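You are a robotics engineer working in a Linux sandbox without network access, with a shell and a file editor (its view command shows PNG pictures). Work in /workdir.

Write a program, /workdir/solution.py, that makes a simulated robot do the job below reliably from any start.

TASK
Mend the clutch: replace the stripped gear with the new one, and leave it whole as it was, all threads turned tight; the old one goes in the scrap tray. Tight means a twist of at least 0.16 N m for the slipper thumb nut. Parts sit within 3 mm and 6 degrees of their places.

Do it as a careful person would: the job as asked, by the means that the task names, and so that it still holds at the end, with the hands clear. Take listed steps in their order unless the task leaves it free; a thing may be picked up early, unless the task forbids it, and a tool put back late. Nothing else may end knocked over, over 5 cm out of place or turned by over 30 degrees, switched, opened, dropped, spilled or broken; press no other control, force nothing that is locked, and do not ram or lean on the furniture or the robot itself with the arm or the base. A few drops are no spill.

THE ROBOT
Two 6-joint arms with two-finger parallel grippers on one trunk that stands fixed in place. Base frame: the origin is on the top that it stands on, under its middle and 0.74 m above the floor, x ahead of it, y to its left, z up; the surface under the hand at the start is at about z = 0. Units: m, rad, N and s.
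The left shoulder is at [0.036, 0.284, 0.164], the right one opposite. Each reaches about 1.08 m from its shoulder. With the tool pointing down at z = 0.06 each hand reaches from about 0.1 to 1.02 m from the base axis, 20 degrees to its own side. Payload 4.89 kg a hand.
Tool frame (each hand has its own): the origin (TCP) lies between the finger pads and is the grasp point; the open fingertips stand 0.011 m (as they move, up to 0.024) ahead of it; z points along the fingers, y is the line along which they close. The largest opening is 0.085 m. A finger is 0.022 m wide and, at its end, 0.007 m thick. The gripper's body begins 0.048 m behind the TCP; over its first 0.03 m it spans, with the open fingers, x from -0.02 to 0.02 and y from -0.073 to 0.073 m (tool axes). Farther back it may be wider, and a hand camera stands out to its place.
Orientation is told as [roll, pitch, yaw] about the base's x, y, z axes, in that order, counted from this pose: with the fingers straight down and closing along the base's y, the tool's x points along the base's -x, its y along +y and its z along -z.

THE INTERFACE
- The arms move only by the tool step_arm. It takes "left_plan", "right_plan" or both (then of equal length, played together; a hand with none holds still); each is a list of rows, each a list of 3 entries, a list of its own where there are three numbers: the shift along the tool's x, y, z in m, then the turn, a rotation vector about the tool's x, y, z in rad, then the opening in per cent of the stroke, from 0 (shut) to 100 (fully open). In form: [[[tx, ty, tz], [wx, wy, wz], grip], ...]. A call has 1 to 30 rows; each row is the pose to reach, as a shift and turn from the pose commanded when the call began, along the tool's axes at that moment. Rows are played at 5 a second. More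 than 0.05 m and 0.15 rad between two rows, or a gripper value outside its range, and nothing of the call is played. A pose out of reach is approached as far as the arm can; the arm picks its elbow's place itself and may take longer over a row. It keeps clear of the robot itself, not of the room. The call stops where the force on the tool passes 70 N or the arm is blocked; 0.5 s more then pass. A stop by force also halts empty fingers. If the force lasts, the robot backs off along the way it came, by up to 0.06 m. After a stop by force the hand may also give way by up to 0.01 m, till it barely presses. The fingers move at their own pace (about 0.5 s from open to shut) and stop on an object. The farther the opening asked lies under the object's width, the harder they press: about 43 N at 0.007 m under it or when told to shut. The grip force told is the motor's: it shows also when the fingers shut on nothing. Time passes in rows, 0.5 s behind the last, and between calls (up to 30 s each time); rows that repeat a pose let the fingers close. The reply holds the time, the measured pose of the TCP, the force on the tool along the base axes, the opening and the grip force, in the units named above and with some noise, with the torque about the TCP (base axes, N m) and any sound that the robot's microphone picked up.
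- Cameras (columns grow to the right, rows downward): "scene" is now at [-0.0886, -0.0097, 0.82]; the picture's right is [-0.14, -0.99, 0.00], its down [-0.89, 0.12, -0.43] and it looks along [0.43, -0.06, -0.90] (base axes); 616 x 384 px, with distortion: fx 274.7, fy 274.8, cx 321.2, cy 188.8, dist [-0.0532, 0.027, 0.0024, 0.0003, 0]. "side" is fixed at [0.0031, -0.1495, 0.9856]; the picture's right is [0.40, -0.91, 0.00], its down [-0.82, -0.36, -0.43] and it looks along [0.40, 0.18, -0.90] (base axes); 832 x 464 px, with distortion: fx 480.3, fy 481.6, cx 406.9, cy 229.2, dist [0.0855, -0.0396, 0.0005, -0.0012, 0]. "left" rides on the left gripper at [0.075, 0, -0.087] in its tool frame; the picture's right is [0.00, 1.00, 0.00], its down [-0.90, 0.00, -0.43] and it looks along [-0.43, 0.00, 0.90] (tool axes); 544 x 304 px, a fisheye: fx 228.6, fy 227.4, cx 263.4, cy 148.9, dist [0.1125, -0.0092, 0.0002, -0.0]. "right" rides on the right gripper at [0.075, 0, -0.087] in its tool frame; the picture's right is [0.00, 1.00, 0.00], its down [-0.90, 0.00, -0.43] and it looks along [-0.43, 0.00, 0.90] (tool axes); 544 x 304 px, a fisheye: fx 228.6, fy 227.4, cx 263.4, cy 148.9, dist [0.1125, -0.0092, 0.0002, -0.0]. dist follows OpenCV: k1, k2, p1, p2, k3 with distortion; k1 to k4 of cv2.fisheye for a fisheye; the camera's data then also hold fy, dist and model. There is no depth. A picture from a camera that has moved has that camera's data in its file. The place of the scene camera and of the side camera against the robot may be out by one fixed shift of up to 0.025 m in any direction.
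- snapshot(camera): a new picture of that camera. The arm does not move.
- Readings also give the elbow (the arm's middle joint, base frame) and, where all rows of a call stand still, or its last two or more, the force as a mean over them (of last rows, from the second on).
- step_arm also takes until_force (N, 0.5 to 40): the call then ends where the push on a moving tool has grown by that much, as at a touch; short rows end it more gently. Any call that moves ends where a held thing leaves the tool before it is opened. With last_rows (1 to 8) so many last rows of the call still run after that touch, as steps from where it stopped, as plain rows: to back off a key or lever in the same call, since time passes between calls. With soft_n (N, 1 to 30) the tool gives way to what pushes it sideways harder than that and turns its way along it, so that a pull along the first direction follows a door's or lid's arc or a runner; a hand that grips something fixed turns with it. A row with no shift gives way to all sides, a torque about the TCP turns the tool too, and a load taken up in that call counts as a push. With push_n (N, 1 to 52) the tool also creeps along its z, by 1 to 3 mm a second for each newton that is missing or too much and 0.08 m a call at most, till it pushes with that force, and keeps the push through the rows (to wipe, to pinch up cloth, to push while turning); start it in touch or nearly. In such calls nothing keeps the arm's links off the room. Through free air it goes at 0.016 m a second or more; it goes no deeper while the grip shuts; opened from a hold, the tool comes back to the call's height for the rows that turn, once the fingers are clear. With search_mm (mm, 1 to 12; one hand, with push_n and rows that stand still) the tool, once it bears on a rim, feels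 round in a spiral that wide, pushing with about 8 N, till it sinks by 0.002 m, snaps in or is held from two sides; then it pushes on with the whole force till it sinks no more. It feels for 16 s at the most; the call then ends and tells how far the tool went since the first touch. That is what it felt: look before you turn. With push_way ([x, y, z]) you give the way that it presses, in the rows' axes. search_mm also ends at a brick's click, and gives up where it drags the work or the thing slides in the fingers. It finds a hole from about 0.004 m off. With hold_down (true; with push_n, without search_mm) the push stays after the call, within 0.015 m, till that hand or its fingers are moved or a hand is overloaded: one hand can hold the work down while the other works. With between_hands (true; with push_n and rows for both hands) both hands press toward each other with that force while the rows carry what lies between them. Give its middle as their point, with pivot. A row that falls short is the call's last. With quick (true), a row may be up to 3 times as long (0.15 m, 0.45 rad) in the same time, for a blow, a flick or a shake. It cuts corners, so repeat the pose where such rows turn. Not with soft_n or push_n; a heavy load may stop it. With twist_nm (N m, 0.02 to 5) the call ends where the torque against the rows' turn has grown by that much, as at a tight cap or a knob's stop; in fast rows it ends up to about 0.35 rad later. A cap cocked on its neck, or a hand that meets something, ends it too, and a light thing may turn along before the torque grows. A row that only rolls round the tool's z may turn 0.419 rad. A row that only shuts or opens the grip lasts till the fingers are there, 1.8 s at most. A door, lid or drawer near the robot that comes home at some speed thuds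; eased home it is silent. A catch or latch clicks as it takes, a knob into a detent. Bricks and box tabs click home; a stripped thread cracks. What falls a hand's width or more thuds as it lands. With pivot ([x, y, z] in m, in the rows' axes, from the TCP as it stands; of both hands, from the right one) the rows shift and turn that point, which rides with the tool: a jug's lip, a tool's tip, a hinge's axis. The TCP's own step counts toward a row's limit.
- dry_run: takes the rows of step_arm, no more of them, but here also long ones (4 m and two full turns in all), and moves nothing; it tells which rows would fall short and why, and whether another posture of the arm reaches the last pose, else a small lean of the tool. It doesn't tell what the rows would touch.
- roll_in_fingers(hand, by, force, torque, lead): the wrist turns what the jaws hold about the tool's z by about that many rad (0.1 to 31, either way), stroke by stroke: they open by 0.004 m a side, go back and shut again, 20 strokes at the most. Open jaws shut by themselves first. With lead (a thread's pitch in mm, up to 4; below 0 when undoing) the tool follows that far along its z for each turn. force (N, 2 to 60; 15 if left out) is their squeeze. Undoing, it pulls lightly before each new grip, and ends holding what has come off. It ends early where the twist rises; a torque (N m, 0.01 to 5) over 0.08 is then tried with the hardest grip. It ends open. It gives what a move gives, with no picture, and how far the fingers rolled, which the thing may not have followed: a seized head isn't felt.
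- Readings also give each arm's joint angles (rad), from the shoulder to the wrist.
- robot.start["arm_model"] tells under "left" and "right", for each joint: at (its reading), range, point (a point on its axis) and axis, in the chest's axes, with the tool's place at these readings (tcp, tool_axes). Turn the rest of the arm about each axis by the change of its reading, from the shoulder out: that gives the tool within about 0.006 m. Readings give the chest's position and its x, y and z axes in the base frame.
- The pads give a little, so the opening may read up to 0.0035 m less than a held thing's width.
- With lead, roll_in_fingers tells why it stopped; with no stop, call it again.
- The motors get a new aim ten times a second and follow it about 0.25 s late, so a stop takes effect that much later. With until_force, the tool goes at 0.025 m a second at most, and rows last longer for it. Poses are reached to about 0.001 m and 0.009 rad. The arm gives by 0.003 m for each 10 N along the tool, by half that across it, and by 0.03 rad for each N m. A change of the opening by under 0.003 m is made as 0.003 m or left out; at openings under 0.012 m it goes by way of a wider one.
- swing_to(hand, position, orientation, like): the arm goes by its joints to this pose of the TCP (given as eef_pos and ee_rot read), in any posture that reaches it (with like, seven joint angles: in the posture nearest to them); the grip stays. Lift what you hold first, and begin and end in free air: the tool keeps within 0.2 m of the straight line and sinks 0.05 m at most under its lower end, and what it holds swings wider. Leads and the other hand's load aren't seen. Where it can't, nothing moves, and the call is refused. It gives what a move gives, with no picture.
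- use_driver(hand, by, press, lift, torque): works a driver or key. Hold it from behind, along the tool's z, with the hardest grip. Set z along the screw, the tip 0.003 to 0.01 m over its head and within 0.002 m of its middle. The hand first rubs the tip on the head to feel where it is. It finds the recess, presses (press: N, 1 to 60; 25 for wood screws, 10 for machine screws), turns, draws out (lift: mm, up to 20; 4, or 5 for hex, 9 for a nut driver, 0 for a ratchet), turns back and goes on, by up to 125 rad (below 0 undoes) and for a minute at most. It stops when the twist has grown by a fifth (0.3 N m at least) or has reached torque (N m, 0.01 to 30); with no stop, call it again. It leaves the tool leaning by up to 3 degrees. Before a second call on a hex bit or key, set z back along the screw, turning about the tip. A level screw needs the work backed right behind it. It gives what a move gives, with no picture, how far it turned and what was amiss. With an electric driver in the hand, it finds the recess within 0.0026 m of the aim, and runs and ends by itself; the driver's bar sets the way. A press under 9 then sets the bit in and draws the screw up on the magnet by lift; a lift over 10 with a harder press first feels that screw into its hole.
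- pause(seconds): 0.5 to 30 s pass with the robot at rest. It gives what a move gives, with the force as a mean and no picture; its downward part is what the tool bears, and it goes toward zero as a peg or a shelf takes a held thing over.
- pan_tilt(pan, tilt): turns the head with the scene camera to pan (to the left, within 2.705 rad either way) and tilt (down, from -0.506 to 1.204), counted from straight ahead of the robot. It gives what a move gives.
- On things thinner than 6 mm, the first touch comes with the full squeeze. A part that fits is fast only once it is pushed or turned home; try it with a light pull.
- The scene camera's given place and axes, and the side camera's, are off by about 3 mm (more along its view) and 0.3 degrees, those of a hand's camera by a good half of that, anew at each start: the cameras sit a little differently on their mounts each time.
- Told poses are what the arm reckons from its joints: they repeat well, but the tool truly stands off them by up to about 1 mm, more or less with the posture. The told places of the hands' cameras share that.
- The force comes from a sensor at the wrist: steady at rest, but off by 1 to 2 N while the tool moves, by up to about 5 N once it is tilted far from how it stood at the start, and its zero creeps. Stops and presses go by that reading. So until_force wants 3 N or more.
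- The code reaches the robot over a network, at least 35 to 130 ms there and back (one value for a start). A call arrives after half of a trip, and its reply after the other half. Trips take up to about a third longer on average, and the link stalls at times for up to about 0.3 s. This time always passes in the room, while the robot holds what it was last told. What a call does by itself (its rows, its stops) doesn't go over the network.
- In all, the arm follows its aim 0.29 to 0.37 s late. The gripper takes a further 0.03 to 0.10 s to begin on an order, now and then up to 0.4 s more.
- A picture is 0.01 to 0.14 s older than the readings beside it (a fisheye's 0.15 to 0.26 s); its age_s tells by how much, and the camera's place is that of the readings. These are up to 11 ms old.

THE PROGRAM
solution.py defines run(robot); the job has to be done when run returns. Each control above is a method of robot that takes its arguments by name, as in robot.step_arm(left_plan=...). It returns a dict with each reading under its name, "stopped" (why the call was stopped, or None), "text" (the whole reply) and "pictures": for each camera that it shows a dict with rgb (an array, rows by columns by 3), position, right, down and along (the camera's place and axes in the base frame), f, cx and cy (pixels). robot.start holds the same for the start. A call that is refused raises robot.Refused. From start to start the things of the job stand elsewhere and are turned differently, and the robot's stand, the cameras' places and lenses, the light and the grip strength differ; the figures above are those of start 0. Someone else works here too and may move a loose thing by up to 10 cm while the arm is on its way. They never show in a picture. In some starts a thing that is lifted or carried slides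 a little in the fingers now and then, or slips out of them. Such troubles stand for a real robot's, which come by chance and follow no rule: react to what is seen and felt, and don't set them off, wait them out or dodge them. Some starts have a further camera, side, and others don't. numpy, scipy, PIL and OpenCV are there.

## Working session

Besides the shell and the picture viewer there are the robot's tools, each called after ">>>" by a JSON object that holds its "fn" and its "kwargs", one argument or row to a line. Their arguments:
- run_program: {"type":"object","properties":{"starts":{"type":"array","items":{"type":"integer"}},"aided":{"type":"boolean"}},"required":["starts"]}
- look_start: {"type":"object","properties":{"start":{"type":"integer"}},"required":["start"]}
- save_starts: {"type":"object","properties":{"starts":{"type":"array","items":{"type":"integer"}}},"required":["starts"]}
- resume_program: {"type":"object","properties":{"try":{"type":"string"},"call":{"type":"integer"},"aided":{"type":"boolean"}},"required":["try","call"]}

Start 0 reads:
clock: 0.0
left_eef_pos: [0.5235, 0.2016, 0.3965]
left_ee_rot: [0.0, 0.0, 0.0]
left_ft_force: [-0.1, 0.0, 0.0]
left_wrist_torque: [-0.01, -0.02, 0.0]
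left_gripper_width: 0.0853
left_grip_force: 0.1
left_joint angles: [0.176, 0.014, 0.0, 1.429, 1.443, 1.571, 0.176]
left_elbow: [0.0651, 0.4121, 0.5889]
right_eef_pos: [0.5041, -0.2463, 0.3459]
right_ee_rot: [0.0, 0.0, 0.0]
right_ft_force: [0.2, -0.1, -0.2]
right_wrist_torque: [0.02, 0.02, 0.0]
right_gripper_width: 0.0853
right_grip_force: 0.0
right_joint angles: [0.087, -0.08, 0.0, 1.651, 1.571, 1.571, 0.087]
right_elbow: [0.0252, -0.4159, 0.588]
chest position: [-0.0001, 0.0, 0.1639]
chest axes: [[1.0, 0.0, 0.0], [0.0, 1.0, 0.0], [0.0, 0.0, 1.0]]
head pan, tilt: [-0.136, 1.126]
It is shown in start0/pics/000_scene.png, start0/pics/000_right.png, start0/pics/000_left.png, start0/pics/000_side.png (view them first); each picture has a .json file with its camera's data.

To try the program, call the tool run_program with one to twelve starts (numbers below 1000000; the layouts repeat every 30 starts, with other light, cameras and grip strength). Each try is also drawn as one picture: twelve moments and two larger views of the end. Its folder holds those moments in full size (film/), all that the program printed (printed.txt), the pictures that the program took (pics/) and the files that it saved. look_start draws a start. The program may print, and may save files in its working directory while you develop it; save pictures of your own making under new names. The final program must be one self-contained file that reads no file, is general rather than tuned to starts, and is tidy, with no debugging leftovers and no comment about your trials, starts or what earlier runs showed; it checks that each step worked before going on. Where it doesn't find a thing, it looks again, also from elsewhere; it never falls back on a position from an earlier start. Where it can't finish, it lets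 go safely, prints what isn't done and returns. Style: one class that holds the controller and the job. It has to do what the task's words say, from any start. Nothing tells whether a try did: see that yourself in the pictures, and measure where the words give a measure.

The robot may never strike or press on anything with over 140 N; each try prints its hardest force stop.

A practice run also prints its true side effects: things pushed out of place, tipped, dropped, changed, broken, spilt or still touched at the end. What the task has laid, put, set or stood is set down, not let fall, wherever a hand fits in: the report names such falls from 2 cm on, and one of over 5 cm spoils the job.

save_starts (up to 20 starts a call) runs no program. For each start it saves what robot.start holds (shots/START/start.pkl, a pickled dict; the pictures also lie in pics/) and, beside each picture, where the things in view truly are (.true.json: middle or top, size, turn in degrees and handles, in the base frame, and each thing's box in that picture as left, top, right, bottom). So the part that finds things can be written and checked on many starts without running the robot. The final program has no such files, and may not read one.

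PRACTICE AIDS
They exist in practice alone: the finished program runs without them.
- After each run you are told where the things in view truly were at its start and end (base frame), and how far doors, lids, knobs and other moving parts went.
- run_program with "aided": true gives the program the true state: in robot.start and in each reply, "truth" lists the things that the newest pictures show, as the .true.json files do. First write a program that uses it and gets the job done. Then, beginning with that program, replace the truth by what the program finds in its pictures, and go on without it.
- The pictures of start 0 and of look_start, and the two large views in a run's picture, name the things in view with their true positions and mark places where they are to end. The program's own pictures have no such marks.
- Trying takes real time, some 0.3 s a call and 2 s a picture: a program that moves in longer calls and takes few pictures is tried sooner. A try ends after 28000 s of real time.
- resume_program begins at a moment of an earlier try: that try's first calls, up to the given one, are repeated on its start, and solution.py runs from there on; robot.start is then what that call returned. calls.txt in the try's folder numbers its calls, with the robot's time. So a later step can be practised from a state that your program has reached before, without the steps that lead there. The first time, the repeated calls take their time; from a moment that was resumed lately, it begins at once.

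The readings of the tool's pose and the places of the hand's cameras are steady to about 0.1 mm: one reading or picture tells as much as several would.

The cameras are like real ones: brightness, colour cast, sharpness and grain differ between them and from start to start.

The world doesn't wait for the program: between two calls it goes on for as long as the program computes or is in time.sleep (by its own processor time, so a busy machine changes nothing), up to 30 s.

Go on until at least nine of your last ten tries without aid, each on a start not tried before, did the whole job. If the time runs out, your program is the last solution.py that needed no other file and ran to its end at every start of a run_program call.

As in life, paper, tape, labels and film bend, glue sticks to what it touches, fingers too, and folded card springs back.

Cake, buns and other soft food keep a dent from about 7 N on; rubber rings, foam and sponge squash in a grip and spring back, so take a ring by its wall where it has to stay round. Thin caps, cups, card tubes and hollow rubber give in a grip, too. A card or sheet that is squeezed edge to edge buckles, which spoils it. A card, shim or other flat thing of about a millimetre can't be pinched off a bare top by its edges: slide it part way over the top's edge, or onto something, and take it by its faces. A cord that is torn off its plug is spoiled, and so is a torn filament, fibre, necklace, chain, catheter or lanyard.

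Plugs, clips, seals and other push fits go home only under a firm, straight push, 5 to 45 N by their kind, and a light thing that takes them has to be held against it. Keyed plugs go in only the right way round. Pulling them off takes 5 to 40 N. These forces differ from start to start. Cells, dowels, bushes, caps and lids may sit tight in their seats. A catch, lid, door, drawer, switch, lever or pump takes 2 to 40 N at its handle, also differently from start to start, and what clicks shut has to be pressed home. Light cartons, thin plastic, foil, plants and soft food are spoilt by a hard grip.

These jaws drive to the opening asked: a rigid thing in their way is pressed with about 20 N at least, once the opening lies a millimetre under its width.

```bash
cd /workdir; ls -laR . | head -50; cat start0/pics/*.json; nproc; free -g
```

```text
.:
total 16
drwxr-xr-x  4 agent agent 4096 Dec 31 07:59 .
drwxr-xr-x 22 root  root  4096 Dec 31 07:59 ..
drwxr-xr-x  2 agent agent 4096 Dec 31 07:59 pics
drwxr-xr-x  3 agent agent 4096 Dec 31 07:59 start0

./pics:
total 8
drwxr-xr-x 2 agent agent 4096 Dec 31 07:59 .
drwxr-xr-x 4 agent agent 4096 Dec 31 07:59 ..

./start0:
total 12
drwxr-xr-x 3 agent agent 4096 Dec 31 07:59 .
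drwxr-xr-x 4 agent agent 4096 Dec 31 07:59 ..
drwxr-xr-x 2 agent agent 4096 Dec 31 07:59 pics

./start0/pics:
total 1312
drwxr-xr-x 2 agent agent   4096 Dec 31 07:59 .
drwxr-xr-x 3 agent agent   4096 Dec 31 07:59 ..
-rw-r--r-- 1 agent agent    271 Jan  1  1970 000_left.json
-rw-r--r-- 1 agent agent 265534 Jan  1  1970 000_left.png
-rw-r--r-- 1 agent agent    270 Jan  1  1970 000_right.json
-rw-r--r-- 1 agent agent 246789 Jan  1  1970 000_right.png
-rw-r--r-- 1 agent agent    276 Jan  1  1970 000_scene.json
-rw-r--r-- 1 agent agent 295647 Jan  1  1970 000_scene.png
-rw-r--r-- 1 agent agent    278 Jan  1  1970 000_side.json
-rw-r--r-- 1 agent agent 500603 Jan  1  1970 000_side.png
{"position": [0.4488, 0.2015, 0.4843], "right": [-0.0011, 1.0, -0.0023], "down": [0.9028, 0.0019, 0.4299], "along": [0.4299, -0.0015, -0.9028], "f": 228.6, "cx": 263.4, "cy": 148.9, "fy": 227.4, "dist": [0.1125, -0.0092, 0.0002, -0.0], "model": "fisheye", "age_s": 0.209}{"position": [0.4296, -0.2466, 0.4338], "right": [-0.0005, 1.0, -0.0014], "down": [0.903, 0.0011, 0.4298], "along": [0.4298, -0.0011, -0.903], "f": 228.6, "cx": 263.4, "cy": 148.9, "fy": 227.4, "dist": [0.1125, -0.0092, 0.0002, -0.0], "model": "fisheye", "age_s": 0.237}{"position": [-0.0886, -0.0097, 0.82], "right": [-0.1356, -0.9908, 0.0], "down": [-0.8943, 0.1224, -0.4305], "along": [0.4265, -0.0584, -0.9026], "f": 274.7, "cx": 321.2, "cy": 188.8, "fy": 274.8, "dist": [-0.0532, 0.027, 0.0024, 0.0003, 0], "model": "radial", "age_s": 0.033}{"position": [0.0031, -0.1495, 0.9856], "right": [0.4045, -0.9145, 0.0], "down": [-0.8243, -0.3646, -0.4331], "along": [0.3961, 0.1752, -0.9014], "f": 480.3, "cx": 406.9, "cy": 229.2, "fy": 481.6, "dist": [0.0855, -0.0396, 0.0005, -0.0012, 0], "model": "radial", "age_s": 0.031}2
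               total        used        free      shared  buff/cache   available
Mem:               3           0           3           0           0           3
Swap:              0           0           0
```

View /workdir/start0/pics/000_scene.png

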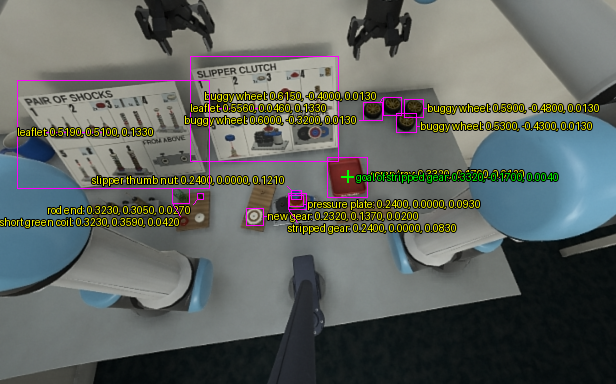

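View /workdir/start0/pics/000_right.png

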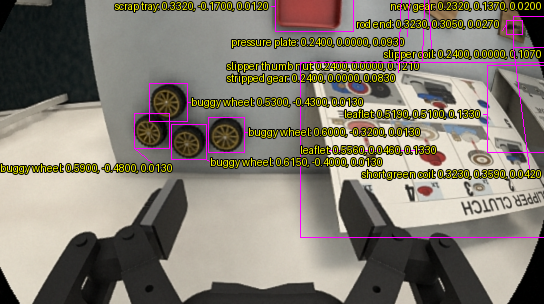

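View /workdir/start0/pics/000_left.png

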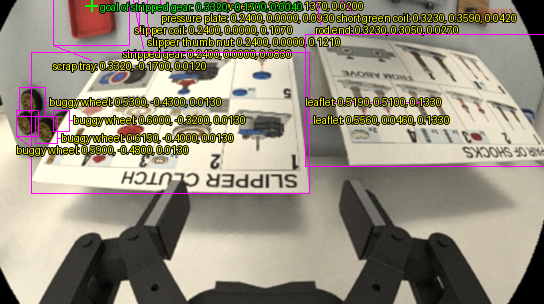

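View /workdir/start0/pics/000_side.png

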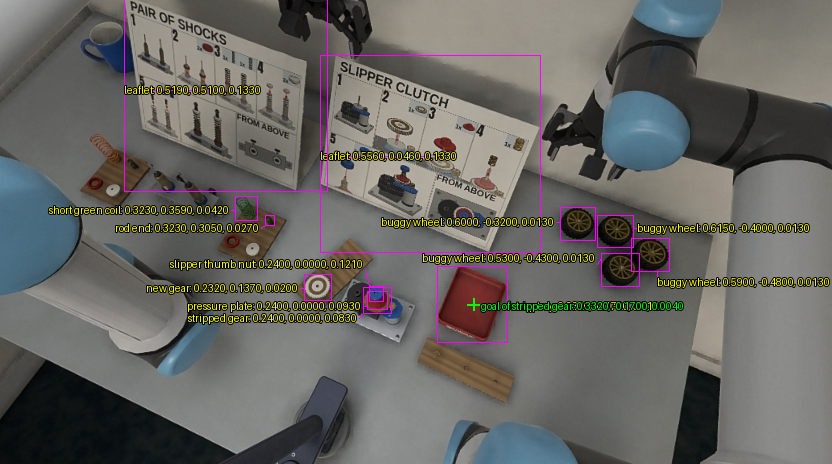

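>>> {"fn": "save_starts", "kwargs": {
  "starts": [0,1,2,3,4,5,6,7,8,9,10,11,12,13,14,15,16,17,18,19]
}}

```text
shots/0: start.pkl, pics/000_scene.true.json, pics/000_right.true.json, pics/000_left.true.json, pics/000_side.true.json
shots/1: start.pkl, pics/000_scene.true.json, pics/000_right.true.json, pics/000_left.true.json, pics/000_side.true.json
shots/2: start.pkl, pics/000_scene.true.json, pics/000_right.true.json, pics/000_left.true.json, pics/000_side.true.json
shots/3: start.pkl, pics/000_scene.true.json, pics/000_right.true.json, pics/000_left.true.json, pics/000_side.true.json
shots/4: start.pkl, pics/000_scene.true.json, pics/000_right.true.json, pics/000_left.true.json, pics/000_side.true.json
shots/5: start.pkl, pics/000_scene.true.json, pics/000_right.true.json, pics/000_left.true.json, pics/000_side.true.json
shots/6: start.pkl, pics/000_scene.true.json, pics/000_right.true.json, pics/000_left.true.json, pics/000_side.true.json
shots/7: start.pkl, pics/000_scene.true.json, pics/000_right.true.json, pics/000_left.true.json, pics/000_side.true.json
shots/8: start.pkl, pics/000_scene.true.json, pics/000_right.true.json, pics/000_left.true.json, pics/000_side.true.json
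shots/9: start.pkl, pics/000_scene.true.json, pics/000_right.true.json, pics/000_left.true.json, pics/000_side.true.json
shots/10: start.pkl, pics/000_scene.true.json, pics/000_right.true.json, pics/000_left.true.json, pics/000_side.true.json
shots/11: start.pkl, pics/000_scene.true.json, pics/000_right.true.json, pics/000_left.true.json, pics/000_side.true.json
shots/12: start.pkl, pics/000_scene.true.json, pics/000_right.true.json, pics/000_left.true.json, pics/000_side.true.json
shots/13: start.pkl, pics/000_scene.true.json, pics/000_right.true.json, pics/000_left.true.json, pics/000_side.true.json
shots/14: start.pkl, pics/000_scene.true.json, pics/000_right.true.json, pics/000_left.true.json, pics/000_side.true.json
shots/15: start.pkl, pics/000_scene.true.json, pics/000_right.true.json, pics/000_left.true.json, pics/000_side.true.json
shots/16: start.pkl, pics/000_scene.true.json, pics/000_right.true.json, pics/000_left.true.json, pics/000_side.true.json
shots/17: start.pkl, pics/000_scene.true.json, pics/000_right.true.json, pics/000_left.true.json, pics/000_side.true.json
shots/18: start.pkl, pics/000_scene.true.json, pics/000_right.true.json, pics/000_left.true.json, pics/000_side.true.json
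shots/19: start.pkl, pics/000_scene.true.json, pics/000_right.true.json, pics/000_left.true.json, pics/000_side.true.json
```

>>> {"fn": "save_starts", "kwargs": {
  "starts": [20,21,22,23,24,25,26,27,28,29]
}}

```text
shots/20: start.pkl, pics/000_scene.true.json, pics/000_right.true.json, pics/000_left.true.json, pics/000_side.true.json
shots/21: start.pkl, pics/000_scene.true.json, pics/000_right.true.json, pics/000_left.true.json, pics/000_side.true.json
shots/22: start.pkl, pics/000_scene.true.json, pics/000_right.true.json, pics/000_left.true.json, pics/000_side.true.json
shots/23: start.pkl, pics/000_scene.true.json, pics/000_right.true.json, pics/000_left.true.json, pics/000_side.true.json
shots/24: start.pkl, pics/000_scene.true.json, pics/000_right.true.json, pics/000_left.true.json, pics/000_side.true.json
shots/25: start.pkl, pics/000_scene.true.json, pics/000_right.true.json, pics/000_left.true.json, pics/000_side.true.json
shots/26: start.pkl, pics/000_scene.true.json, pics/000_right.true.json, pics/000_left.true.json, pics/000_side.true.json
shots/27: start.pkl, pics/000_scene.true.json, pics/000_right.true.json, pics/000_left.true.json, pics/000_side.true.json
shots/28: start.pkl, pics/000_scene.true.json, pics/000_right.true.json, pics/000_left.true.json, pics/000_side.true.json
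shots/29: start.pkl, pics/000_scene.true.json, pics/000_right.true.json, pics/000_left.true.json, pics/000_side.true.json
```

```bash
cd /workdir; ls shots/0/pics; cat shots/0/pics/000_scene.true.json; echo; python3 -c "
import pickle
d=pickle.load(open('shots/0/start.pkl','rb'))
for k,v in d.items():
    if k!='pictures': print(k, v)
for k,v in d['pictures'].items(): print(k, {a:b for a,b in v.items() if a!='rgb'})
"; python3 -c "import cv2, scipy, numpy; print(cv2.__version__, scipy.__version__, numpy.__version__)"; pip list 2>/dev/null
```

```text
000_left.json
000_left.png
000_left.true.json
000_right.json
000_right.png
000_right.true.json
000_scene.json
000_scene.png
000_scene.true.json
000_side.json
000_side.png
000_side.true.json
{"time_s": 0.0, "things": [{"name": "new gear", "centre": [0.232, 0.137, 0.02], "size": [0.051, 0.051, 0.008], "yaw": -109.0, "tilt": 0, "foot_top_z": [0.016, 0.024], "box": [246, 208, 263, 225]}, {"name": "pressure plate", "centre": [0.24, 0.0, 0.093], "size": [0.039, 0.039, 0.012], "yaw": -90.0, "tilt": 0, "foot_top_z": [0.087, 0.099], "box": [289, 195, 303, 206]}, {"name": "slipper coil", "centre": [0.24, 0.0, 0.107], "size": [0.015, 0.015, 0.016], "yaw": -90.0, "tilt": 0, "foot_top_z": [0.099, 0.115]}, {"name": "slipper thumb nut", "centre": [0.24, 0.0, 0.121], "size": [0.026, 0.025, 0.012], "yaw": -90.0, "tilt": 0, "foot_top_z": [0.115, 0.127], "box": [291, 190, 301, 199]}, {"name": "stripped gear", "centre": [0.24, 0.0, 0.083], "size": [0.051, 0.051, 0.008], "yaw": -90.0, "tilt": 0, "foot_top_z": [0.079, 0.087], "box": [288, 193, 306, 209]}, {"name": "scrap tray", "top": [0.332, -0.17, 0.004], "size": [0.1, 0.12], "yaw": -90.0}, {"name": "leaflet", "centre": [0.556, 0.046, 0.133], "size": [0.42, 0.193, 0.265], "yaw": -90.0, "tilt":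 0, "foot_top_z": [0.0, 0.265], "box": [190, 56, 338, 161]}, {"name": "buggy wheel", "centre": [0.6, -0.32, 0.013], "size": [0.068, 0.068, 0.026], "yaw": 90.0, "tilt": 0, "foot_top_z": [0.0, 0.026], "box": [363, 102, 382, 120]}, {"name": "buggy wheel", "centre": [0.53, -0.43, 0.013], "size": [0.068, 0.068, 0.026], "yaw": 165.0, "tilt": 0, "foot_top_z": [0.0, 0.026], "box": [396, 113, 416, 132]}, {"name": "buggy wheel", "centre": [0.615, -0.4, 0.013], "size": [0.068, 0.068, 0.026], "yaw": 115.0, "tilt": 0, "foot_top_z": [0.0, 0.026], "box": [383, 97, 401, 115]}, {"name": "scrap tray", "centre": [0.332, -0.17, 0.012], "size": [0.11, 0.13, 0.024], "yaw": -90.0, "tilt": 0, "foot_top_z": [0.0, 0.024], "box": [327, 157, 367, 197]}, {"name": "buggy wheel", "centre": [0.59, -0.48, 0.013], "size": [0.068, 0.068, 0.026], "yaw": 140.0, "tilt": 0, "foot_top_z": [0.0, 0.026], "box": [404, 99, 423, 117]}, {"name": "rod end", "centre": [0.323, 0.305, 0.027], "size": [0.014, 0.012, 0.028], "yaw": -90.0, "tilt": 0, "foot_top_z": [0.013, 0.041], "box": [197, 193, 203, 199]}, {"name": "short green coil", "centre": [0.323, 0.359, 0.042], "size": [0.026, 0.026, 0.068], "yaw": -90.0, "tilt": 0, "foot_top_z": [0.008, 0.076], "box": [172, 188, 189, 203]}, {"name": "leaflet", "centre": [0.519, 0.51, 0.133], "size": [0.42, 0.193, 0.265], "yaw": -90.0, "tilt": 0, "foot_top_z": [0.0, 0.265], "box": [17, 80, 209, 188]}]}
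stopped None
text clock: 0.0
left_eef_pos: [0.5235, 0.2016, 0.3965]
left_ee_rot: [0.0, 0.0, 0.0]
left_ft_force: [-0.1, 0.0, 0.0]
left_wrist_torque: [-0.01, -0.02, 0.0]
left_gripper_width: 0.0853
left_grip_force: 0.1
left_joint angles: [0.176, 0.014, 0.0, 1.429, 1.443, 1.571, 0.176]
left_elbow: [0.0651, 0.4121, 0.5889]
right_eef_pos: [0.5041, -0.2463, 0.3459]
right_ee_rot: [0.0, 0.0, 0.0]
right_ft_force: [0.2, -0.1, -0.2]
right_wrist_torque: [0.02, 0.02, 0.0]
right_gripper_width: 0.0853
right_grip_force: 0.0
right_joint angles: [0.087, -0.08, 0.0, 1.651, 1.571, 1.571, 0.087]
right_elbow: [0.0252, -0.4159, 0.588]
chest position: [-0.0001, 0.0, 0.1639]
chest axes: [[1.0, 0.0, 0.0], [0.0, 1.0, 0.0], [0.0, 0.0, 1.0]]
head pan, tilt: [-0.136, 1.126]
clock 0.0
left_eef_pos [0.5235, 0.2016, 0.3965]
left_ee_rot [0.0, 0.0, 0.0]
left_ft_force [-0.1, 0.0, 0.0]
left_wrist_torque [-0.01, -0.02, 0.0]
left_gripper_width 0.0853
left_grip_force 0.1
left_joint angles [0.176, 0.014, 0.0, 1.429, 1.443, 1.571, 0.176]
left_elbow [0.0651, 0.4121, 0.5889]
right_eef_pos [0.5041, -0.2463, 0.3459]
right_ee_rot [0.0, 0.0, 0.0]
right_ft_force [0.2, -0.1, -0.2]
right_wrist_torque [0.02, 0.02, 0.0]
right_gripper_width 0.0853
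right_grip_force 0.0
right_joint angles [0.087, -0.08, 0.0, 1.651, 1.571, 1.571, 0.087]
right_elbow [0.0252, -0.4159, 0.588]
chest position [-0.0001, 0.0, 0.1639]
chest axes [[1.0, 0.0, 0.0], [0.0, 1.0, 0.0], [0.0, 0.0, 1.0]]
head pan, tilt [-0.136, 1.126]
arm_model {'left': {'at': [0.17575, 0.01379, 0.00017, 1.4303, 1.44391, 1.57062, 0.17575], 'range': [[-2.96706, 2.96706], [-1.65806, 1.95477], [0.0, 0.0], [0.03491, 2.86234], [-1.15192, 4.76475], [-2.96706, 2.96706], [-3.05433, 3.05433]], 'point': [[0.06, 0.42, 0.0], [0.0359, 0.2841, 0.0], [0.0359, 0.2841, 0.0], [0.0645, 0.4121, 0.425], [0.4474, 0.3441, 0.4746], [0.4252, 0.2191, 0.4746], [0.5236, 0.2016, 0.3746]], 'axis': [[0.0, 0.0, -1.0], [0.1748, 0.9846, 0.0], [0.0, 0.0, 0.0], [0.1748, 0.9846, 0.0], [-0.1748, -0.9846, 0.0], [0.9846, -0.1748, 0.0], [0.0001, 0.0002, 1.0]], 'slides': [False, False, False, False, False, False, False], 'tcp': [0.5236, 0.2015, 0.2325], 'tool_axes': [[-1.0, -0.0001, 0.0001], [-0.0001, 1.0, -0.0002], [-0.0001, -0.0002, -1.0]]}, 'right': {'at': [0.08779, -0.08081, 0.0, 1.65091, 1.57027, 1.57045, 0.08796], 'range': [[-2.96706, 2.96706], [-1.65806, 1.95477], [0.0, 0.0], [0.03491, 2.86234], [-1.15192, 4.76475], [-2.96706, 2.96706], [-3.05433, 3.05433]], 'point': [[0.06, -0.42, 0.0], [0.0479, -0.2825, 0.0], [0.0479, -0.2825, 0.0], [0.0252, -0.416, 0.4236], [0.4157, -0.3817, 0.4239], [0.4045, -0.2551, 0.4239], [0.5042, -0.2463, 0.3239]], 'axis': [[0.0, 0.0, 1.0], [-0.0877, 0.9961, 0.0], [0.0, 0.0, 0.0], [-0.0877, 0.9961, 0.0], [0.0877, -0.9961, 0.0], [-0.9961, -0.0877, -0.0001], [0.0001, 0.0003, -1.0]], 'slides': [False, False, False, False, False, False, False], 'tcp': [0.5042, -0.2463, 0.1819], 'tool_axes': [[-1.0, 0.0001, -0.0001], [0.0001, 1.0, 0.0003], [0.0001, 0.0003, -1.0]]}}
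scene {'position': array([-0.0886, -0.0097,  0.82  ]), 'right': array([-0.1356, -0.9908,  0.    ]), 'down': array([-0.8943,  0.1224, -0.4305]), 'along': array([ 0.4265, -0.0584, -0.9026]), 'f': 274.7, 'cx': 321.2, 'cy': 188.8, 'fy': 274.8, 'dist': array([-0.0532,  0.027 ,  0.0024,  0.0003,  0.    ]), 'model': 'radial', 'age_s': 0.033}
right {'position': array([ 0.4296, -0.2466,  0.4338]), 'right': array([-5.0e-04,  1.0e+00, -1.4e-03]), 'down': array([0.903 , 0.0011, 0.4298]), 'along': array([ 0.4298, -0.0011, -0.903 ]), 'f': 228.6, 'cx': 263.4, 'cy': 148.9, 'fy': 227.4, 'dist': array([ 0.1125, -0.0092,  0.0002, -0.    ]), 'model': 'fisheye', 'age_s': 0.237}
left {'position': array([0.4488, 0.2015, 0.4843]), 'right': array([-0.0011,  1.    , -0.0023]), 'down': array([0.9028, 0.0019, 0.4299]), 'along': array([ 0.4299, -0.0015, -0.9028]), 'f': 228.6, 'cx': 263.4, 'cy': 148.9, 'fy': 227.4, 'dist': array([ 0.1125, -0.0092,  0.0002, -0.    ]), 'model': 'fisheye', 'age_s': 0.209}
side {'position': array([ 0.0031, -0.1495,  0.9856]), 'right': array([ 0.4045, -0.9145,  0.    ]), 'down': array([-0.8243, -0.3646, -0.4331]), 'along': array([ 0.3961,  0.1752, -0.9014]), 'f': 480.3, 'cx': 406.9, 'cy': 229.2, 'fy': 481.6, 'dist': array([ 0.0855, -0.0396,  0.0005, -0.0012,  0.    ]), 'model': 'radial', 'age_s': 0.031}
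4.12.0 1.16.1 2.3.5
```

```bash
cd /workdir; mkdir -p tools view; python3 -c "
import pickle, json, glob, numpy as np
for s in range(30):
    d=pickle.load(open(f'shots/{s}/start.pkl','rb'))
    T={}
    for f in glob.glob(f'shots/{s}/pics/*.true.json'):
        for t in json.load(open(f))['things']:
            if 'centre' in t: T[(t['name'],tuple(t['centre']))]=t
    print('---',s, list(d['pictures']), d['left_eef_pos'], d['right_eef_pos'], d['chest position'], d['head pan, tilt'], d['pictures']['scene']['position'])
    for k in sorted(T):
        t=T[k]
        if t['name'] in ('new gear','pressure plate','slipper thumb nut','stripped gear','scrap tray','leaflet','slipper coil') : print('   ',t['name'],t['centre'],t['size'],t['yaw'],t['tilt'],t['foot_top_z'])
    print('   others', sorted(set(k[0] for k in T)-set(('new gear','pressure plate','slipper thumb nut','stripped gear','scrap tray','leaflet','slipper coil'))))
" | head -150
```

```text
--- 0 ['scene', 'right', 'left', 'side'] [0.5235, 0.2016, 0.3965] [0.5041, -0.2463, 0.3459] [-0.0001, 0.0, 0.1639] [-0.136, 1.126] [-0.0886 -0.0097  0.82  ]
    leaflet [0.519, 0.51, 0.133] [0.42, 0.193, 0.265] -90.0 0 [0.0, 0.265]
    leaflet [0.556, 0.046, 0.133] [0.42, 0.193, 0.265] -90.0 0 [0.0, 0.265]
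    new gear [0.232, 0.137, 0.02] [0.051, 0.051, 0.008] -109.0 0 [0.016, 0.024]
    pressure plate [0.24, 0.0, 0.093] [0.039, 0.039, 0.012] -90.0 0 [0.087, 0.099]
    scrap tray [0.332, -0.17, 0.012] [0.11, 0.13, 0.024] -90.0 0 [0.0, 0.024]
    slipper coil [0.24, 0.0, 0.107] [0.015, 0.015, 0.016] -90.0 0 [0.099, 0.115]
    slipper thumb nut [0.24, 0.0, 0.121] [0.026, 0.025, 0.012] -90.0 0 [0.115, 0.127]
    stripped gear [0.24, 0.0, 0.083] [0.051, 0.051, 0.008] -90.0 0 [0.079, 0.087]
   others ['buggy wheel', 'rod end', 'short green coil']
--- 1 ['scene', 'right', 'left', 'side'] [0.4984, 0.257, 0.3559] [0.5409, -0.1486, 0.3709] [-0.0, 0.0001, 0.1639] [0.213, 1.122] [-0.0892  0.0153  0.8203]
    leaflet [0.519, 0.56, 0.133] [0.42, 0.193, 0.265] -90.0 0 [0.0, 0.265]
    leaflet [0.569, 0.096, 0.133] [0.42, 0.193, 0.265] -87.0 0 [0.0, 0.265]
    new gear [0.281, 0.189, 0.02] [0.051, 0.051, 0.008] -84.0 0 [0.016, 0.024]
    pressure plate [0.24, 0.05, 0.093] [0.039, 0.039, 0.012] -90.0 0 [0.087, 0.099]
    scrap tray [0.332, -0.12, 0.012] [0.11, 0.13, 0.024] -90.0 0 [0.0, 0.024]
    slipper coil [0.24, 0.05, 0.107] [0.015, 0.015, 0.016] -90.0 0 [0.099, 0.115]
    slipper thumb nut [0.24, 0.05, 0.121] [0.026, 0.025, 0.012] -90.0 0 [0.115, 0.127]
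    stripped gear [0.24, 0.05, 0.083] [0.051, 0.051, 0.008] -90.0 0 [0.079, 0.087]
   others ['buggy wheel', 'gear board', 'rod end', 'short green coil', 'spring cup']
--- 2 ['scene', 'right', 'left', 'side'] [0.5299, 0.2675, 0.4135] [0.5231, -0.2025, 0.3288] [0.0, 0.0, 0.164] [-0.052, 1.122] [-0.0877 -0.0038  0.8203]
    leaflet [0.519, 0.51, 0.133] [0.42, 0.193, 0.265] -90.0 0 [0.0, 0.265]
    leaflet [0.533, 0.059, 0.133] [0.42, 0.193, 0.265] -92.0 0 [0.0, 0.265]
    new gear [0.261, 0.185, 0.02] [0.051, 0.051, 0.008] -101.0 0 [0.016, 0.024]
    pressure plate [0.24, 0.0, 0.093] [0.039, 0.039, 0.012] -90.0 0 [0.087, 0.099]
    scrap tray [0.332, -0.17, 0.012] [0.11, 0.13, 0.024] -90.0 0 [0.0, 0.024]
    slipper coil [0.24, 0.0, 0.107] [0.015, 0.015, 0.016] -90.0 0 [0.099, 0.115]
    slipper thumb nut [0.24, 0.0, 0.121] [0.026, 0.025, 0.012] -90.0 0 [0.115, 0.127]
    stripped gear [0.24, 0.0, 0.083] [0.051, 0.051, 0.008] -90.0 0 [0.079, 0.087]
   others ['buggy wheel', 'rod end', 'short green coil']
--- 3 ['scene', 'right', 'left', 'side'] [0.58, 0.3039, 0.3843] [0.5126, -0.2278, 0.3235] [-0.0002, -0.0, 0.1639] [-0.26, 1.19] [-0.0963 -0.0169  0.8155]
    leaflet [0.519, 0.51, 0.133] [0.42, 0.193, 0.265] -90.0 0 [0.0, 0.265]
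    leaflet [0.568, 0.002, 0.133] [0.42, 0.193, 0.265] -94.0 0 [0.0, 0.265]
    new gear [0.163, 0.155, 0.02] [0.051, 0.051, 0.008] -100.0 0 [0.016, 0.024]
    pressure plate [0.24, 0.0, 0.093] [0.039, 0.039, 0.012] -90.0 0 [0.087, 0.099]
    scrap tray [0.332, -0.17, 0.012] [0.11, 0.13, 0.024] -90.0 0 [0.0, 0.024]
    slipper coil [0.24, 0.0, 0.107] [0.015, 0.015, 0.016] -90.0 0 [0.099, 0.115]
    slipper thumb nut [0.24, 0.0, 0.121] [0.026, 0.025, 0.012] -90.0 0 [0.115, 0.127]
    stripped gear [0.24, 0.0, 0.083] [0.051, 0.051, 0.008] -90.0 0 [0.079, 0.087]
   others ['buggy wheel', 'clutch board', 'rod end', 'short green coil']
--- 4 ['scene', 'right', 'left', 'side'] [0.5573, 0.0564, 0.3085] [0.5855, -0.3624, 0.3835] [-0.0, -0.0, 0.1639] [0.007, 1.182] [-9.310e-02  4.000e-04  8.161e-01]
    leaflet [0.491, 0.005, 0.133] [0.42, 0.193, 0.265] -88.0 0 [0.0, 0.265]
    new gear [0.176, 0.146, 0.02] [0.051, 0.051, 0.008] -91.0 0 [0.016, 0.024]
    pressure plate [0.19, -0.05, 0.093] [0.039, 0.039, 0.012] -90.0 0 [0.087, 0.099]
    slipper thumb nut [0.19, -0.05, 0.121] [0.026, 0.025, 0.012] -90.0 0 [0.115, 0.127]
    stripped gear [0.19, -0.05, 0.083] [0.051, 0.051, 0.008] -90.0 0 [0.079, 0.087]
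   others ['buggy wheel', 'rod end']
--- 5 ['scene', 'right', 'left', 'side'] [0.6255, 0.4076, 0.3077] [0.5839, -0.1761, 0.321] [-0.0, 0.0002, 0.1641] [0.089, 1.103] [-0.0861  0.0066  0.8216]
    leaflet [0.519, 0.56, 0.133] [0.42, 0.193, 0.265] -90.0 0 [0.0, 0.265]
    leaflet [0.542, 0.042, 0.133] [0.42, 0.193, 0.265] -86.0 0 [0.0, 0.265]
    new gear [0.198, 0.207, 0.02] [0.051, 0.051, 0.008] -92.0 0 [0.016, 0.024]
    pressure plate [0.24, 0.05, 0.093] [0.039, 0.039, 0.012] -90.0 0 [0.087, 0.099]
    scrap tray [0.332, -0.12, 0.012] [0.11, 0.13, 0.024] -90.0 0 [0.0, 0.024]
    slipper thumb nut [0.24, 0.05, 0.121] [0.026, 0.025, 0.012] -90.0 0 [0.115, 0.127]
    stripped gear [0.24, 0.05, 0.083] [0.051, 0.051, 0.008] -90.0 0 [0.079, 0.087]
   others ['buggy wheel', 'rod end', 'short green coil']
--- 6 ['scene', 'right', 'left', 'side'] [0.5271, 0.192, 0.3503] [0.4996, -0.2542, 0.3141] [0.0, -0.0001, 0.1639] [0.098, 1.063] [-0.0826  0.0076  0.8247]
    leaflet [0.519, 0.51, 0.133] [0.42, 0.193, 0.265] -90.0 0 [0.0, 0.265]
    leaflet [0.529, -0.059, 0.133] [0.42, 0.193, 0.265] -91.0 0 [0.0, 0.265]
    new gear [0.095, 0.137, 0.02] [0.051, 0.051, 0.008] -76.0 0 [0.016, 0.024]
    pressure plate [0.24, 0.0, 0.093] [0.039, 0.039, 0.012] -90.0 0 [0.087, 0.099]
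    scrap tray [0.332, -0.17, 0.012] [0.11, 0.13, 0.024] -90.0 0 [0.0, 0.024]
    slipper coil [0.24, 0.0, 0.107] [0.015, 0.015, 0.016] -90.0 0 [0.099, 0.115]
    slipper thumb nut [0.24, 0.0, 0.121] [0.026, 0.025, 0.012] -90.0 0 [0.115, 0.127]
    stripped gear [0.24, 0.0, 0.083] [0.051, 0.051, 0.008] -90.0 0 [0.079, 0.087]
   others ['buggy wheel', 'clutch board', 'rod end', 'short green coil']
--- 7 ['scene', 'right', 'left', 'side'] [0.5313, 0.1818, 0.3381] [0.5739, -0.215, 0.363] [0.0001, -0.0, 0.1641] [0.232, 1.084] [-0.0861  0.0175  0.8231]
    leaflet [0.519, 0.51, 0.133] [0.42, 0.193, 0.265] -90.0 0 [0.0, 0.265]
    leaflet [0.558, -0.033, 0.133] [0.42, 0.193, 0.265] -96.0 0 [0.0, 0.265]
    new gear [0.184, 0.177, 0.02] [0.051, 0.051, 0.008] -76.0 0 [0.016, 0.024]
    pressure plate [0.24, 0.0, 0.093] [0.039, 0.039, 0.012] -90.0 0 [0.087, 0.099]
    scrap tray [0.332, -0.17, 0.012] [0.11, 0.13, 0.024] -90.0 0 [0.0, 0.024]
    slipper coil [0.24, 0.0, 0.107] [0.015, 0.015, 0.016] -90.0 0 [0.099, 0.115]
    slipper thumb nut [0.24, 0.0, 0.121] [0.026, 0.025, 0.012] -90.0 0 [0.115, 0.127]
    stripped gear [0.24, 0.0, 0.083] [0.051, 0.051, 0.008] -90.0 0 [0.079, 0.087]
   others ['buggy wheel', 'peg board', 'rod end', 'short green coil']
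--- 8 ['scene', 'right', 'left', 'side'] [0.5519, 0.1003, 0.3395] [0.5373, -0.4124, 0.3307] [-0.0003, -0.0003, 0.164] [0.054, 1.047] [-0.081   0.0042  0.8259]
    leaflet [0.512, -0.052, 0.133] [0.42, 0.193, 0.265] -91.0 0 [0.0, 0.265]
    leaflet [0.519, 0.46, 0.133] [0.42, 0.193, 0.265] -90.0 0 [0.0, 0.265]
    new gear [0.261, 0.135, 0.02] [0.051, 0.051, 0.008] -119.0 0 [0.016, 0.024]
    pressure plate [0.24, -0.05, 0.093] [0.039, 0.039, 0.012] -90.0 0 [0.087, 0.099]
    scrap tray [0.332, -0.22, 0.012] [0.11, 0.13, 0.024] -90.0 0 [0.0, 0.024]
    slipper coil [0.24, -0.05, 0.107] [0.015, 0.015, 0.016] -90.0 0 [0.099, 0.115]
    slipper thumb nut [0.24, -0.05, 0.121] [0.026, 0.025, 0.012] -90.0 0 [0.115, 0.127]
    stripped gear [0.24, -0.05, 0.083] [0.051, 0.051, 0.008] -90.0 0 [0.079, 0.087]
   others ['buggy wheel', 'gear board', 'rod end', 'short green coil']
--- 9 ['scene', 'right', 'left', 'side'] [0.4577, 0.3251, 0.3063] [0.3875, -0.0241, 0.37] [0.0002, -0.0, 0.1641] [0.19, 1.152] [-0.0917  0.0131  0.818 ]
    leaflet [0.469, 0.56, 0.133] [0.42, 0.193, 0.265] -90.0 0 [0.0, 0.265]
    leaflet [0.525, 0.02, 0.133] [0.42, 0.193, 0.265] -90.0 0 [0.0, 0.265]
    new gear [0.165, 0.215, 0.02] [0.051, 0.051, 0.008] -107.0 0 [0.016, 0.024]
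    pressure plate [0.19, 0.05, 0.093] [0.039, 0.039, 0.012] -90.0 0 [0.087, 0.099]
    scrap tray [0.282, -0.12, 0.012] [0.11, 0.13, 0.024] -90.0 0 [0.0, 0.024]
    slipper coil [0.19, 0.05, 0.107] [0.015, 0.015, 0.016] -90.0 0 [0.099, 0.115]
    slipper thumb nut [0.19, 0.05, 0.121] [0.026, 0.025, 0.012] -90.0 0 [0.115, 0.127]
    stripped gear [0.19, 0.05, 0.083] [0.051, 0.051, 0.008] -90.0 0 [0.079, 0.087]
   others ['gear board', 'peg board', 'preload collar', 'rod end', 'short green coil', 'spring cup']
--- 10 ['scene', 'right', 'left', 'side'] [0.5099, 0.4831, 0.3682] [0.387, 0.037, 0.337] [-0.0, 0.0002, 0.164] [0.101, 1.079] [-0.084   0.0078  0.8235]
    leaflet [0.469, 0.61, 0.133] [0.42, 0.193, 0.265] -90.0 0 [0.0, 0.265]
    leaflet [0.488, 0.065, 0.133] [0.42, 0.193, 0.265] -84.0 0 [0.0, 0.265]
    new gear [0.065, 0.199, 0.02] [0.051, 0.051, 0.008] -74.0 0 [0.016, 0.024]
    pressure plate [0.19, 0.1, 0.093] [0.039, 0.039, 0.012] -90.0 0 [0.087, 0.099]
    scrap tray [0.282, -0.07, 0.012] [0.11, 0.13, 0.024] -90.0 0 [0.0, 0.024]
    slipper coil [0.19, 0.1, 0.107] [0.015, 0.015, 0.016] -90.0 0 [0.099, 0.115]
    slipper thumb nut [0.19, 0.1, 0.121] [0.026, 0.025, 0.012] -90.0 0 [0.115, 0.127]
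    stripped gear [0.19, 0.1, 0.083] [0.051, 0.051, 0.008] -90.0 0 [0.079, 0.087]
   others ['buggy wheel', 'clutch board', 'rod end', 'short green coil']
--- 11 ['scene', 'right', 'left', 'side'] [0.549, 0.1148, 0.351] [0.5962, -0.4631, 0.3148] [-0.0001, 0.0, 0.1641] [-0.497, 1.201] [-0.1029 -0.031   0.8149]
    leaflet [0.519, 0.46, 0.133] [0.42, 0.193, 0.265] -90.0 0 [0.0, 0.265]
    leaflet [0.551, -0.096, 0.133] [0.42, 0.193, 0.265] -87.0 0 [0.0, 0.265]
    new gear [0.153, 0.121, 0.02] [0.051, 0.051, 0.008] -59.0 0 [0.016, 0.024]
    pressure plate [0.24, -0.05, 0.093] [0.039, 0.039, 0.012] -90.0 0 [0.087, 0.099]
    slipper coil [0.24, -0.05, 0.107] [0.015, 0.015, 0.016] -90.0 0 [0.099, 0.115]
    slipper thumb nut [0.24, -0.05, 0.121] [0.026, 0.025, 0.012] -90.0 0 [0.115, 0.127]
    stripped gear [0.24, -0.05, 0.083] [0.051, 0.051, 0.008] -90.0 0 [0.079, 0.087]
   others ['buggy wheel', 'rod end', 'short green coil']
--- 12 ['scene', 'right', 'left', 'side'] [0.5354, 0.1677, 0.3478] [0.6312, -0.3544, 0.3338] [-0.0, -0.0, 0.1641] [-0.175, 1.1] [-0.0866 -0.013   0.8219]
    leaflet [0.519, 0.51, 0.133] [0.42, 0.193, 0.265] -90.0 0 [0.0, 0.265]
    leaflet [0.569, 0.02, 0.133] [0.42, 0.193, 0.265] -91.0 0 [0.0, 0.265]
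    new gear [0.315, 0.129, 0.02] [0.051, 0.051, 0.008] -91.0 0 [0.016, 0.024]
    pressure plate [0.24, 0.0, 0.093] [0.039, 0.039, 0.012] -90.0 0 [0.087, 0.099]
    slipper coil [0.24, 0.0, 0.107] [0.015, 0.015, 0.016] -90.0 0 [0.099, 0.115]
    slipper thumb nut [0.24, 0.0, 0.121] [0.026, 0.025, 0.012] -90.0 0 [0.115, 0.127]
    stripped gear [0.24, 0.0, 0.083] [0.051, 0.051, 0.008] -90.0 0 [0.079, 0.087]
   others ['buggy wheel', 'gear board', 'rod end', 'short green coil']
--- 13 ['scene', 'right', 'left', 'side'] [0.5289, 0.3848, 0.3261] [0.5528, -0.0943, 0.3295] [-0.0, -0.0001, 0.164] [0.236, 0.997] [-0.0789  0.0195  0.83  ]
    leaflet [0.469, 0.56, 0.133] [0.42, 0.193, 0.265] -90.0 0 [0.0, 0.265]
    leaflet [0.511, 0.073, 0.133] [0.42, 0.193, 0.265] -91.0 0 [0.0, 0.265]
    new gear [0.102, 0.257, 0.02] [0.051, 0.051, 0.008] -108.0 0 [0.016, 0.024]
    pressure plate [0.19, 0.05, 0.093] [0.039, 0.039, 0.012] -90.0 0 [0.087, 0.099]
    scrap tray [0.282, -0.12, 0.012] [0.11, 0.13, 0.024] -90.0 0 [0.0, 0.024]
    slipper thumb nut [0.19, 0.05, 0.121] [0.026, 0.025, 0.012] -90.0 0 [0.115, 0.127]
    stripped gear [0.19, 0.05, 0.083] [0.051, 0.051, 0.008] -90.0 0 [0.079, 0.087]
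   others ['buggy wheel', 'peg board', 'rod end', 'short green coil', 'spring cup']
--- 14 ['scene', 'right', 'left', 'side'] [0.5694, 0.4339, 0.3779] [0.5405, -0.151, 0.3454] [0.0001, 0.0, 0.1639] [0.112, 1.079] [-0.084   0.0085  0.8234]
    leaflet [0.519, 0.56, 0.133] [0.42, 0.193, 0.265] -90.0 0 [0.0, 0.265]
    leaflet [0.555, 0.044, 0.133] [0.42, 0.193, 0.265] -90.0 0 [0.0, 0.265]
    new gear [0.299, 0.164, 0.02] [0.051, 0.051, 0.008] -116.0 0 [0.016, 0.024]
    pressure plate [0.24, 0.05, 0.093] [0.039, 0.039, 0.012] -90.0 0 [0.087, 0.099]
    scrap tray [0.332, -0.12, 0.012] [0.11, 0.13, 0.024] -90.0 0 [0.0, 0.024]
    slipper coil [0.24, 0.05, 0.107] [0.015, 0.015, 0.016] -90.0 0 [0.099, 0.115]
    slipper thumb nut [0.24, 0.05, 0.121] [0.026, 0.025, 0.012] -90.0 0 [0.115, 0.127]
    stripped gear [0.24, 0.05, 0.083] [0.051, 0.051, 0.008] -90.0 0 [0.079, 0.087]
   others ['buggy wheel', 'rod end', 'short green coil']
--- 15 ['scene', 'right', 'left', 'side'] [0.5242, 0.1998, 0.413] [0.4953, -0.2638, 0.3966] [0.0, -0.0, 0.1639] [0.068, 1.119] [-0.0875  0.005   0.8205]
    leaflet [0.487, -0.017, 0.133] [0.42, 0.193, 0.265] -87.0 0 [0.0, 0.265]
    new gear [0.073, 0.151, 0.02] [0.051, 0.051, 0.008] -56.0 0 [0.016, 0.024]
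    pressure plate [0.19, 0.0, 0.093] [0.039, 0.039, 0.012] -90.0 0 [0.087, 0.099]
    slipper coil [0.19, 0.0, 0.107] [0.015, 0.015, 0.016] -90.0 0 [0.099, 0.115]
    slipper thumb nut [0.19, 0.0, 0.121] [0.026, 0.025, 0.012] -90.0 0 [0.115, 0.127]
    stripped gear [0.19, 0.0, 0.083] [0.051, 0.051, 0.008] -90.0 0 [0.079, 0.087]Traceback (most recent call last):
  File "<string>", line 13, in <module>
    print('   others', sorted(set(k[0] for k in T)-set(('new gear','pressure plate','slipper thumb nut','stripped gear','scrap tray','leaflet','slipper coil'))))
    ~~~~~^^^^^^^^^^^^^^^^^^^^^^^^^^^^^^^^^^^^^^^^^^^^^^^^^^^^^^^^^^^^^^^^^^^^^^^^^^^^^^^^^^^^^^^^^^^^^^^^^^^^^^^^^^^^^^^^^^^^^^^^^^^^^^^^^^^^^^^^^^^^^^^^^^^^^^^^
BrokenPipeError: [Errno 32] Broken pipe
```

```bash
cd /workdir; python3 -c "
import cv2, numpy as np
for g in range(0,30,6):
    ims=[cv2.imread(f'shots/{s}/pics/000_scene.png') for s in range(g,g+6)]
    print([i.shape for i in ims])
    ims=[cv2.putText(cv2.resize(i,(616,384)),str(g+k),(10,30),0,1,(0,255,255),2) for k,i in enumerate(ims)]
    cv2.imwrite(f'view/scenes{g}.png',np.vstack([np.hstack(ims[i:i+2]) for i in range(0,6,2)]))
"
```

```text
[(384, 616, 3), (384, 616, 3), (384, 616, 3), (384, 616, 3), (384, 616, 3), (384, 616, 3)]
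[(384, 616, 3), (384, 616, 3), (384, 616, 3), (384, 616, 3), (384, 616, 3), (384, 616, 3)]
[(384, 616, 3), (384, 616, 3), (384, 616, 3), (384, 616, 3), (384, 616, 3), (384, 616, 3)]
[(384, 616, 3), (384, 616, 3), (384, 616, 3), (384, 616, 3), (384, 616, 3), (384, 616, 3)]
[(384, 616, 3), (384, 616, 3), (384, 616, 3), (384, 616, 3), (384, 616, 3), (384, 616, 3)]
```

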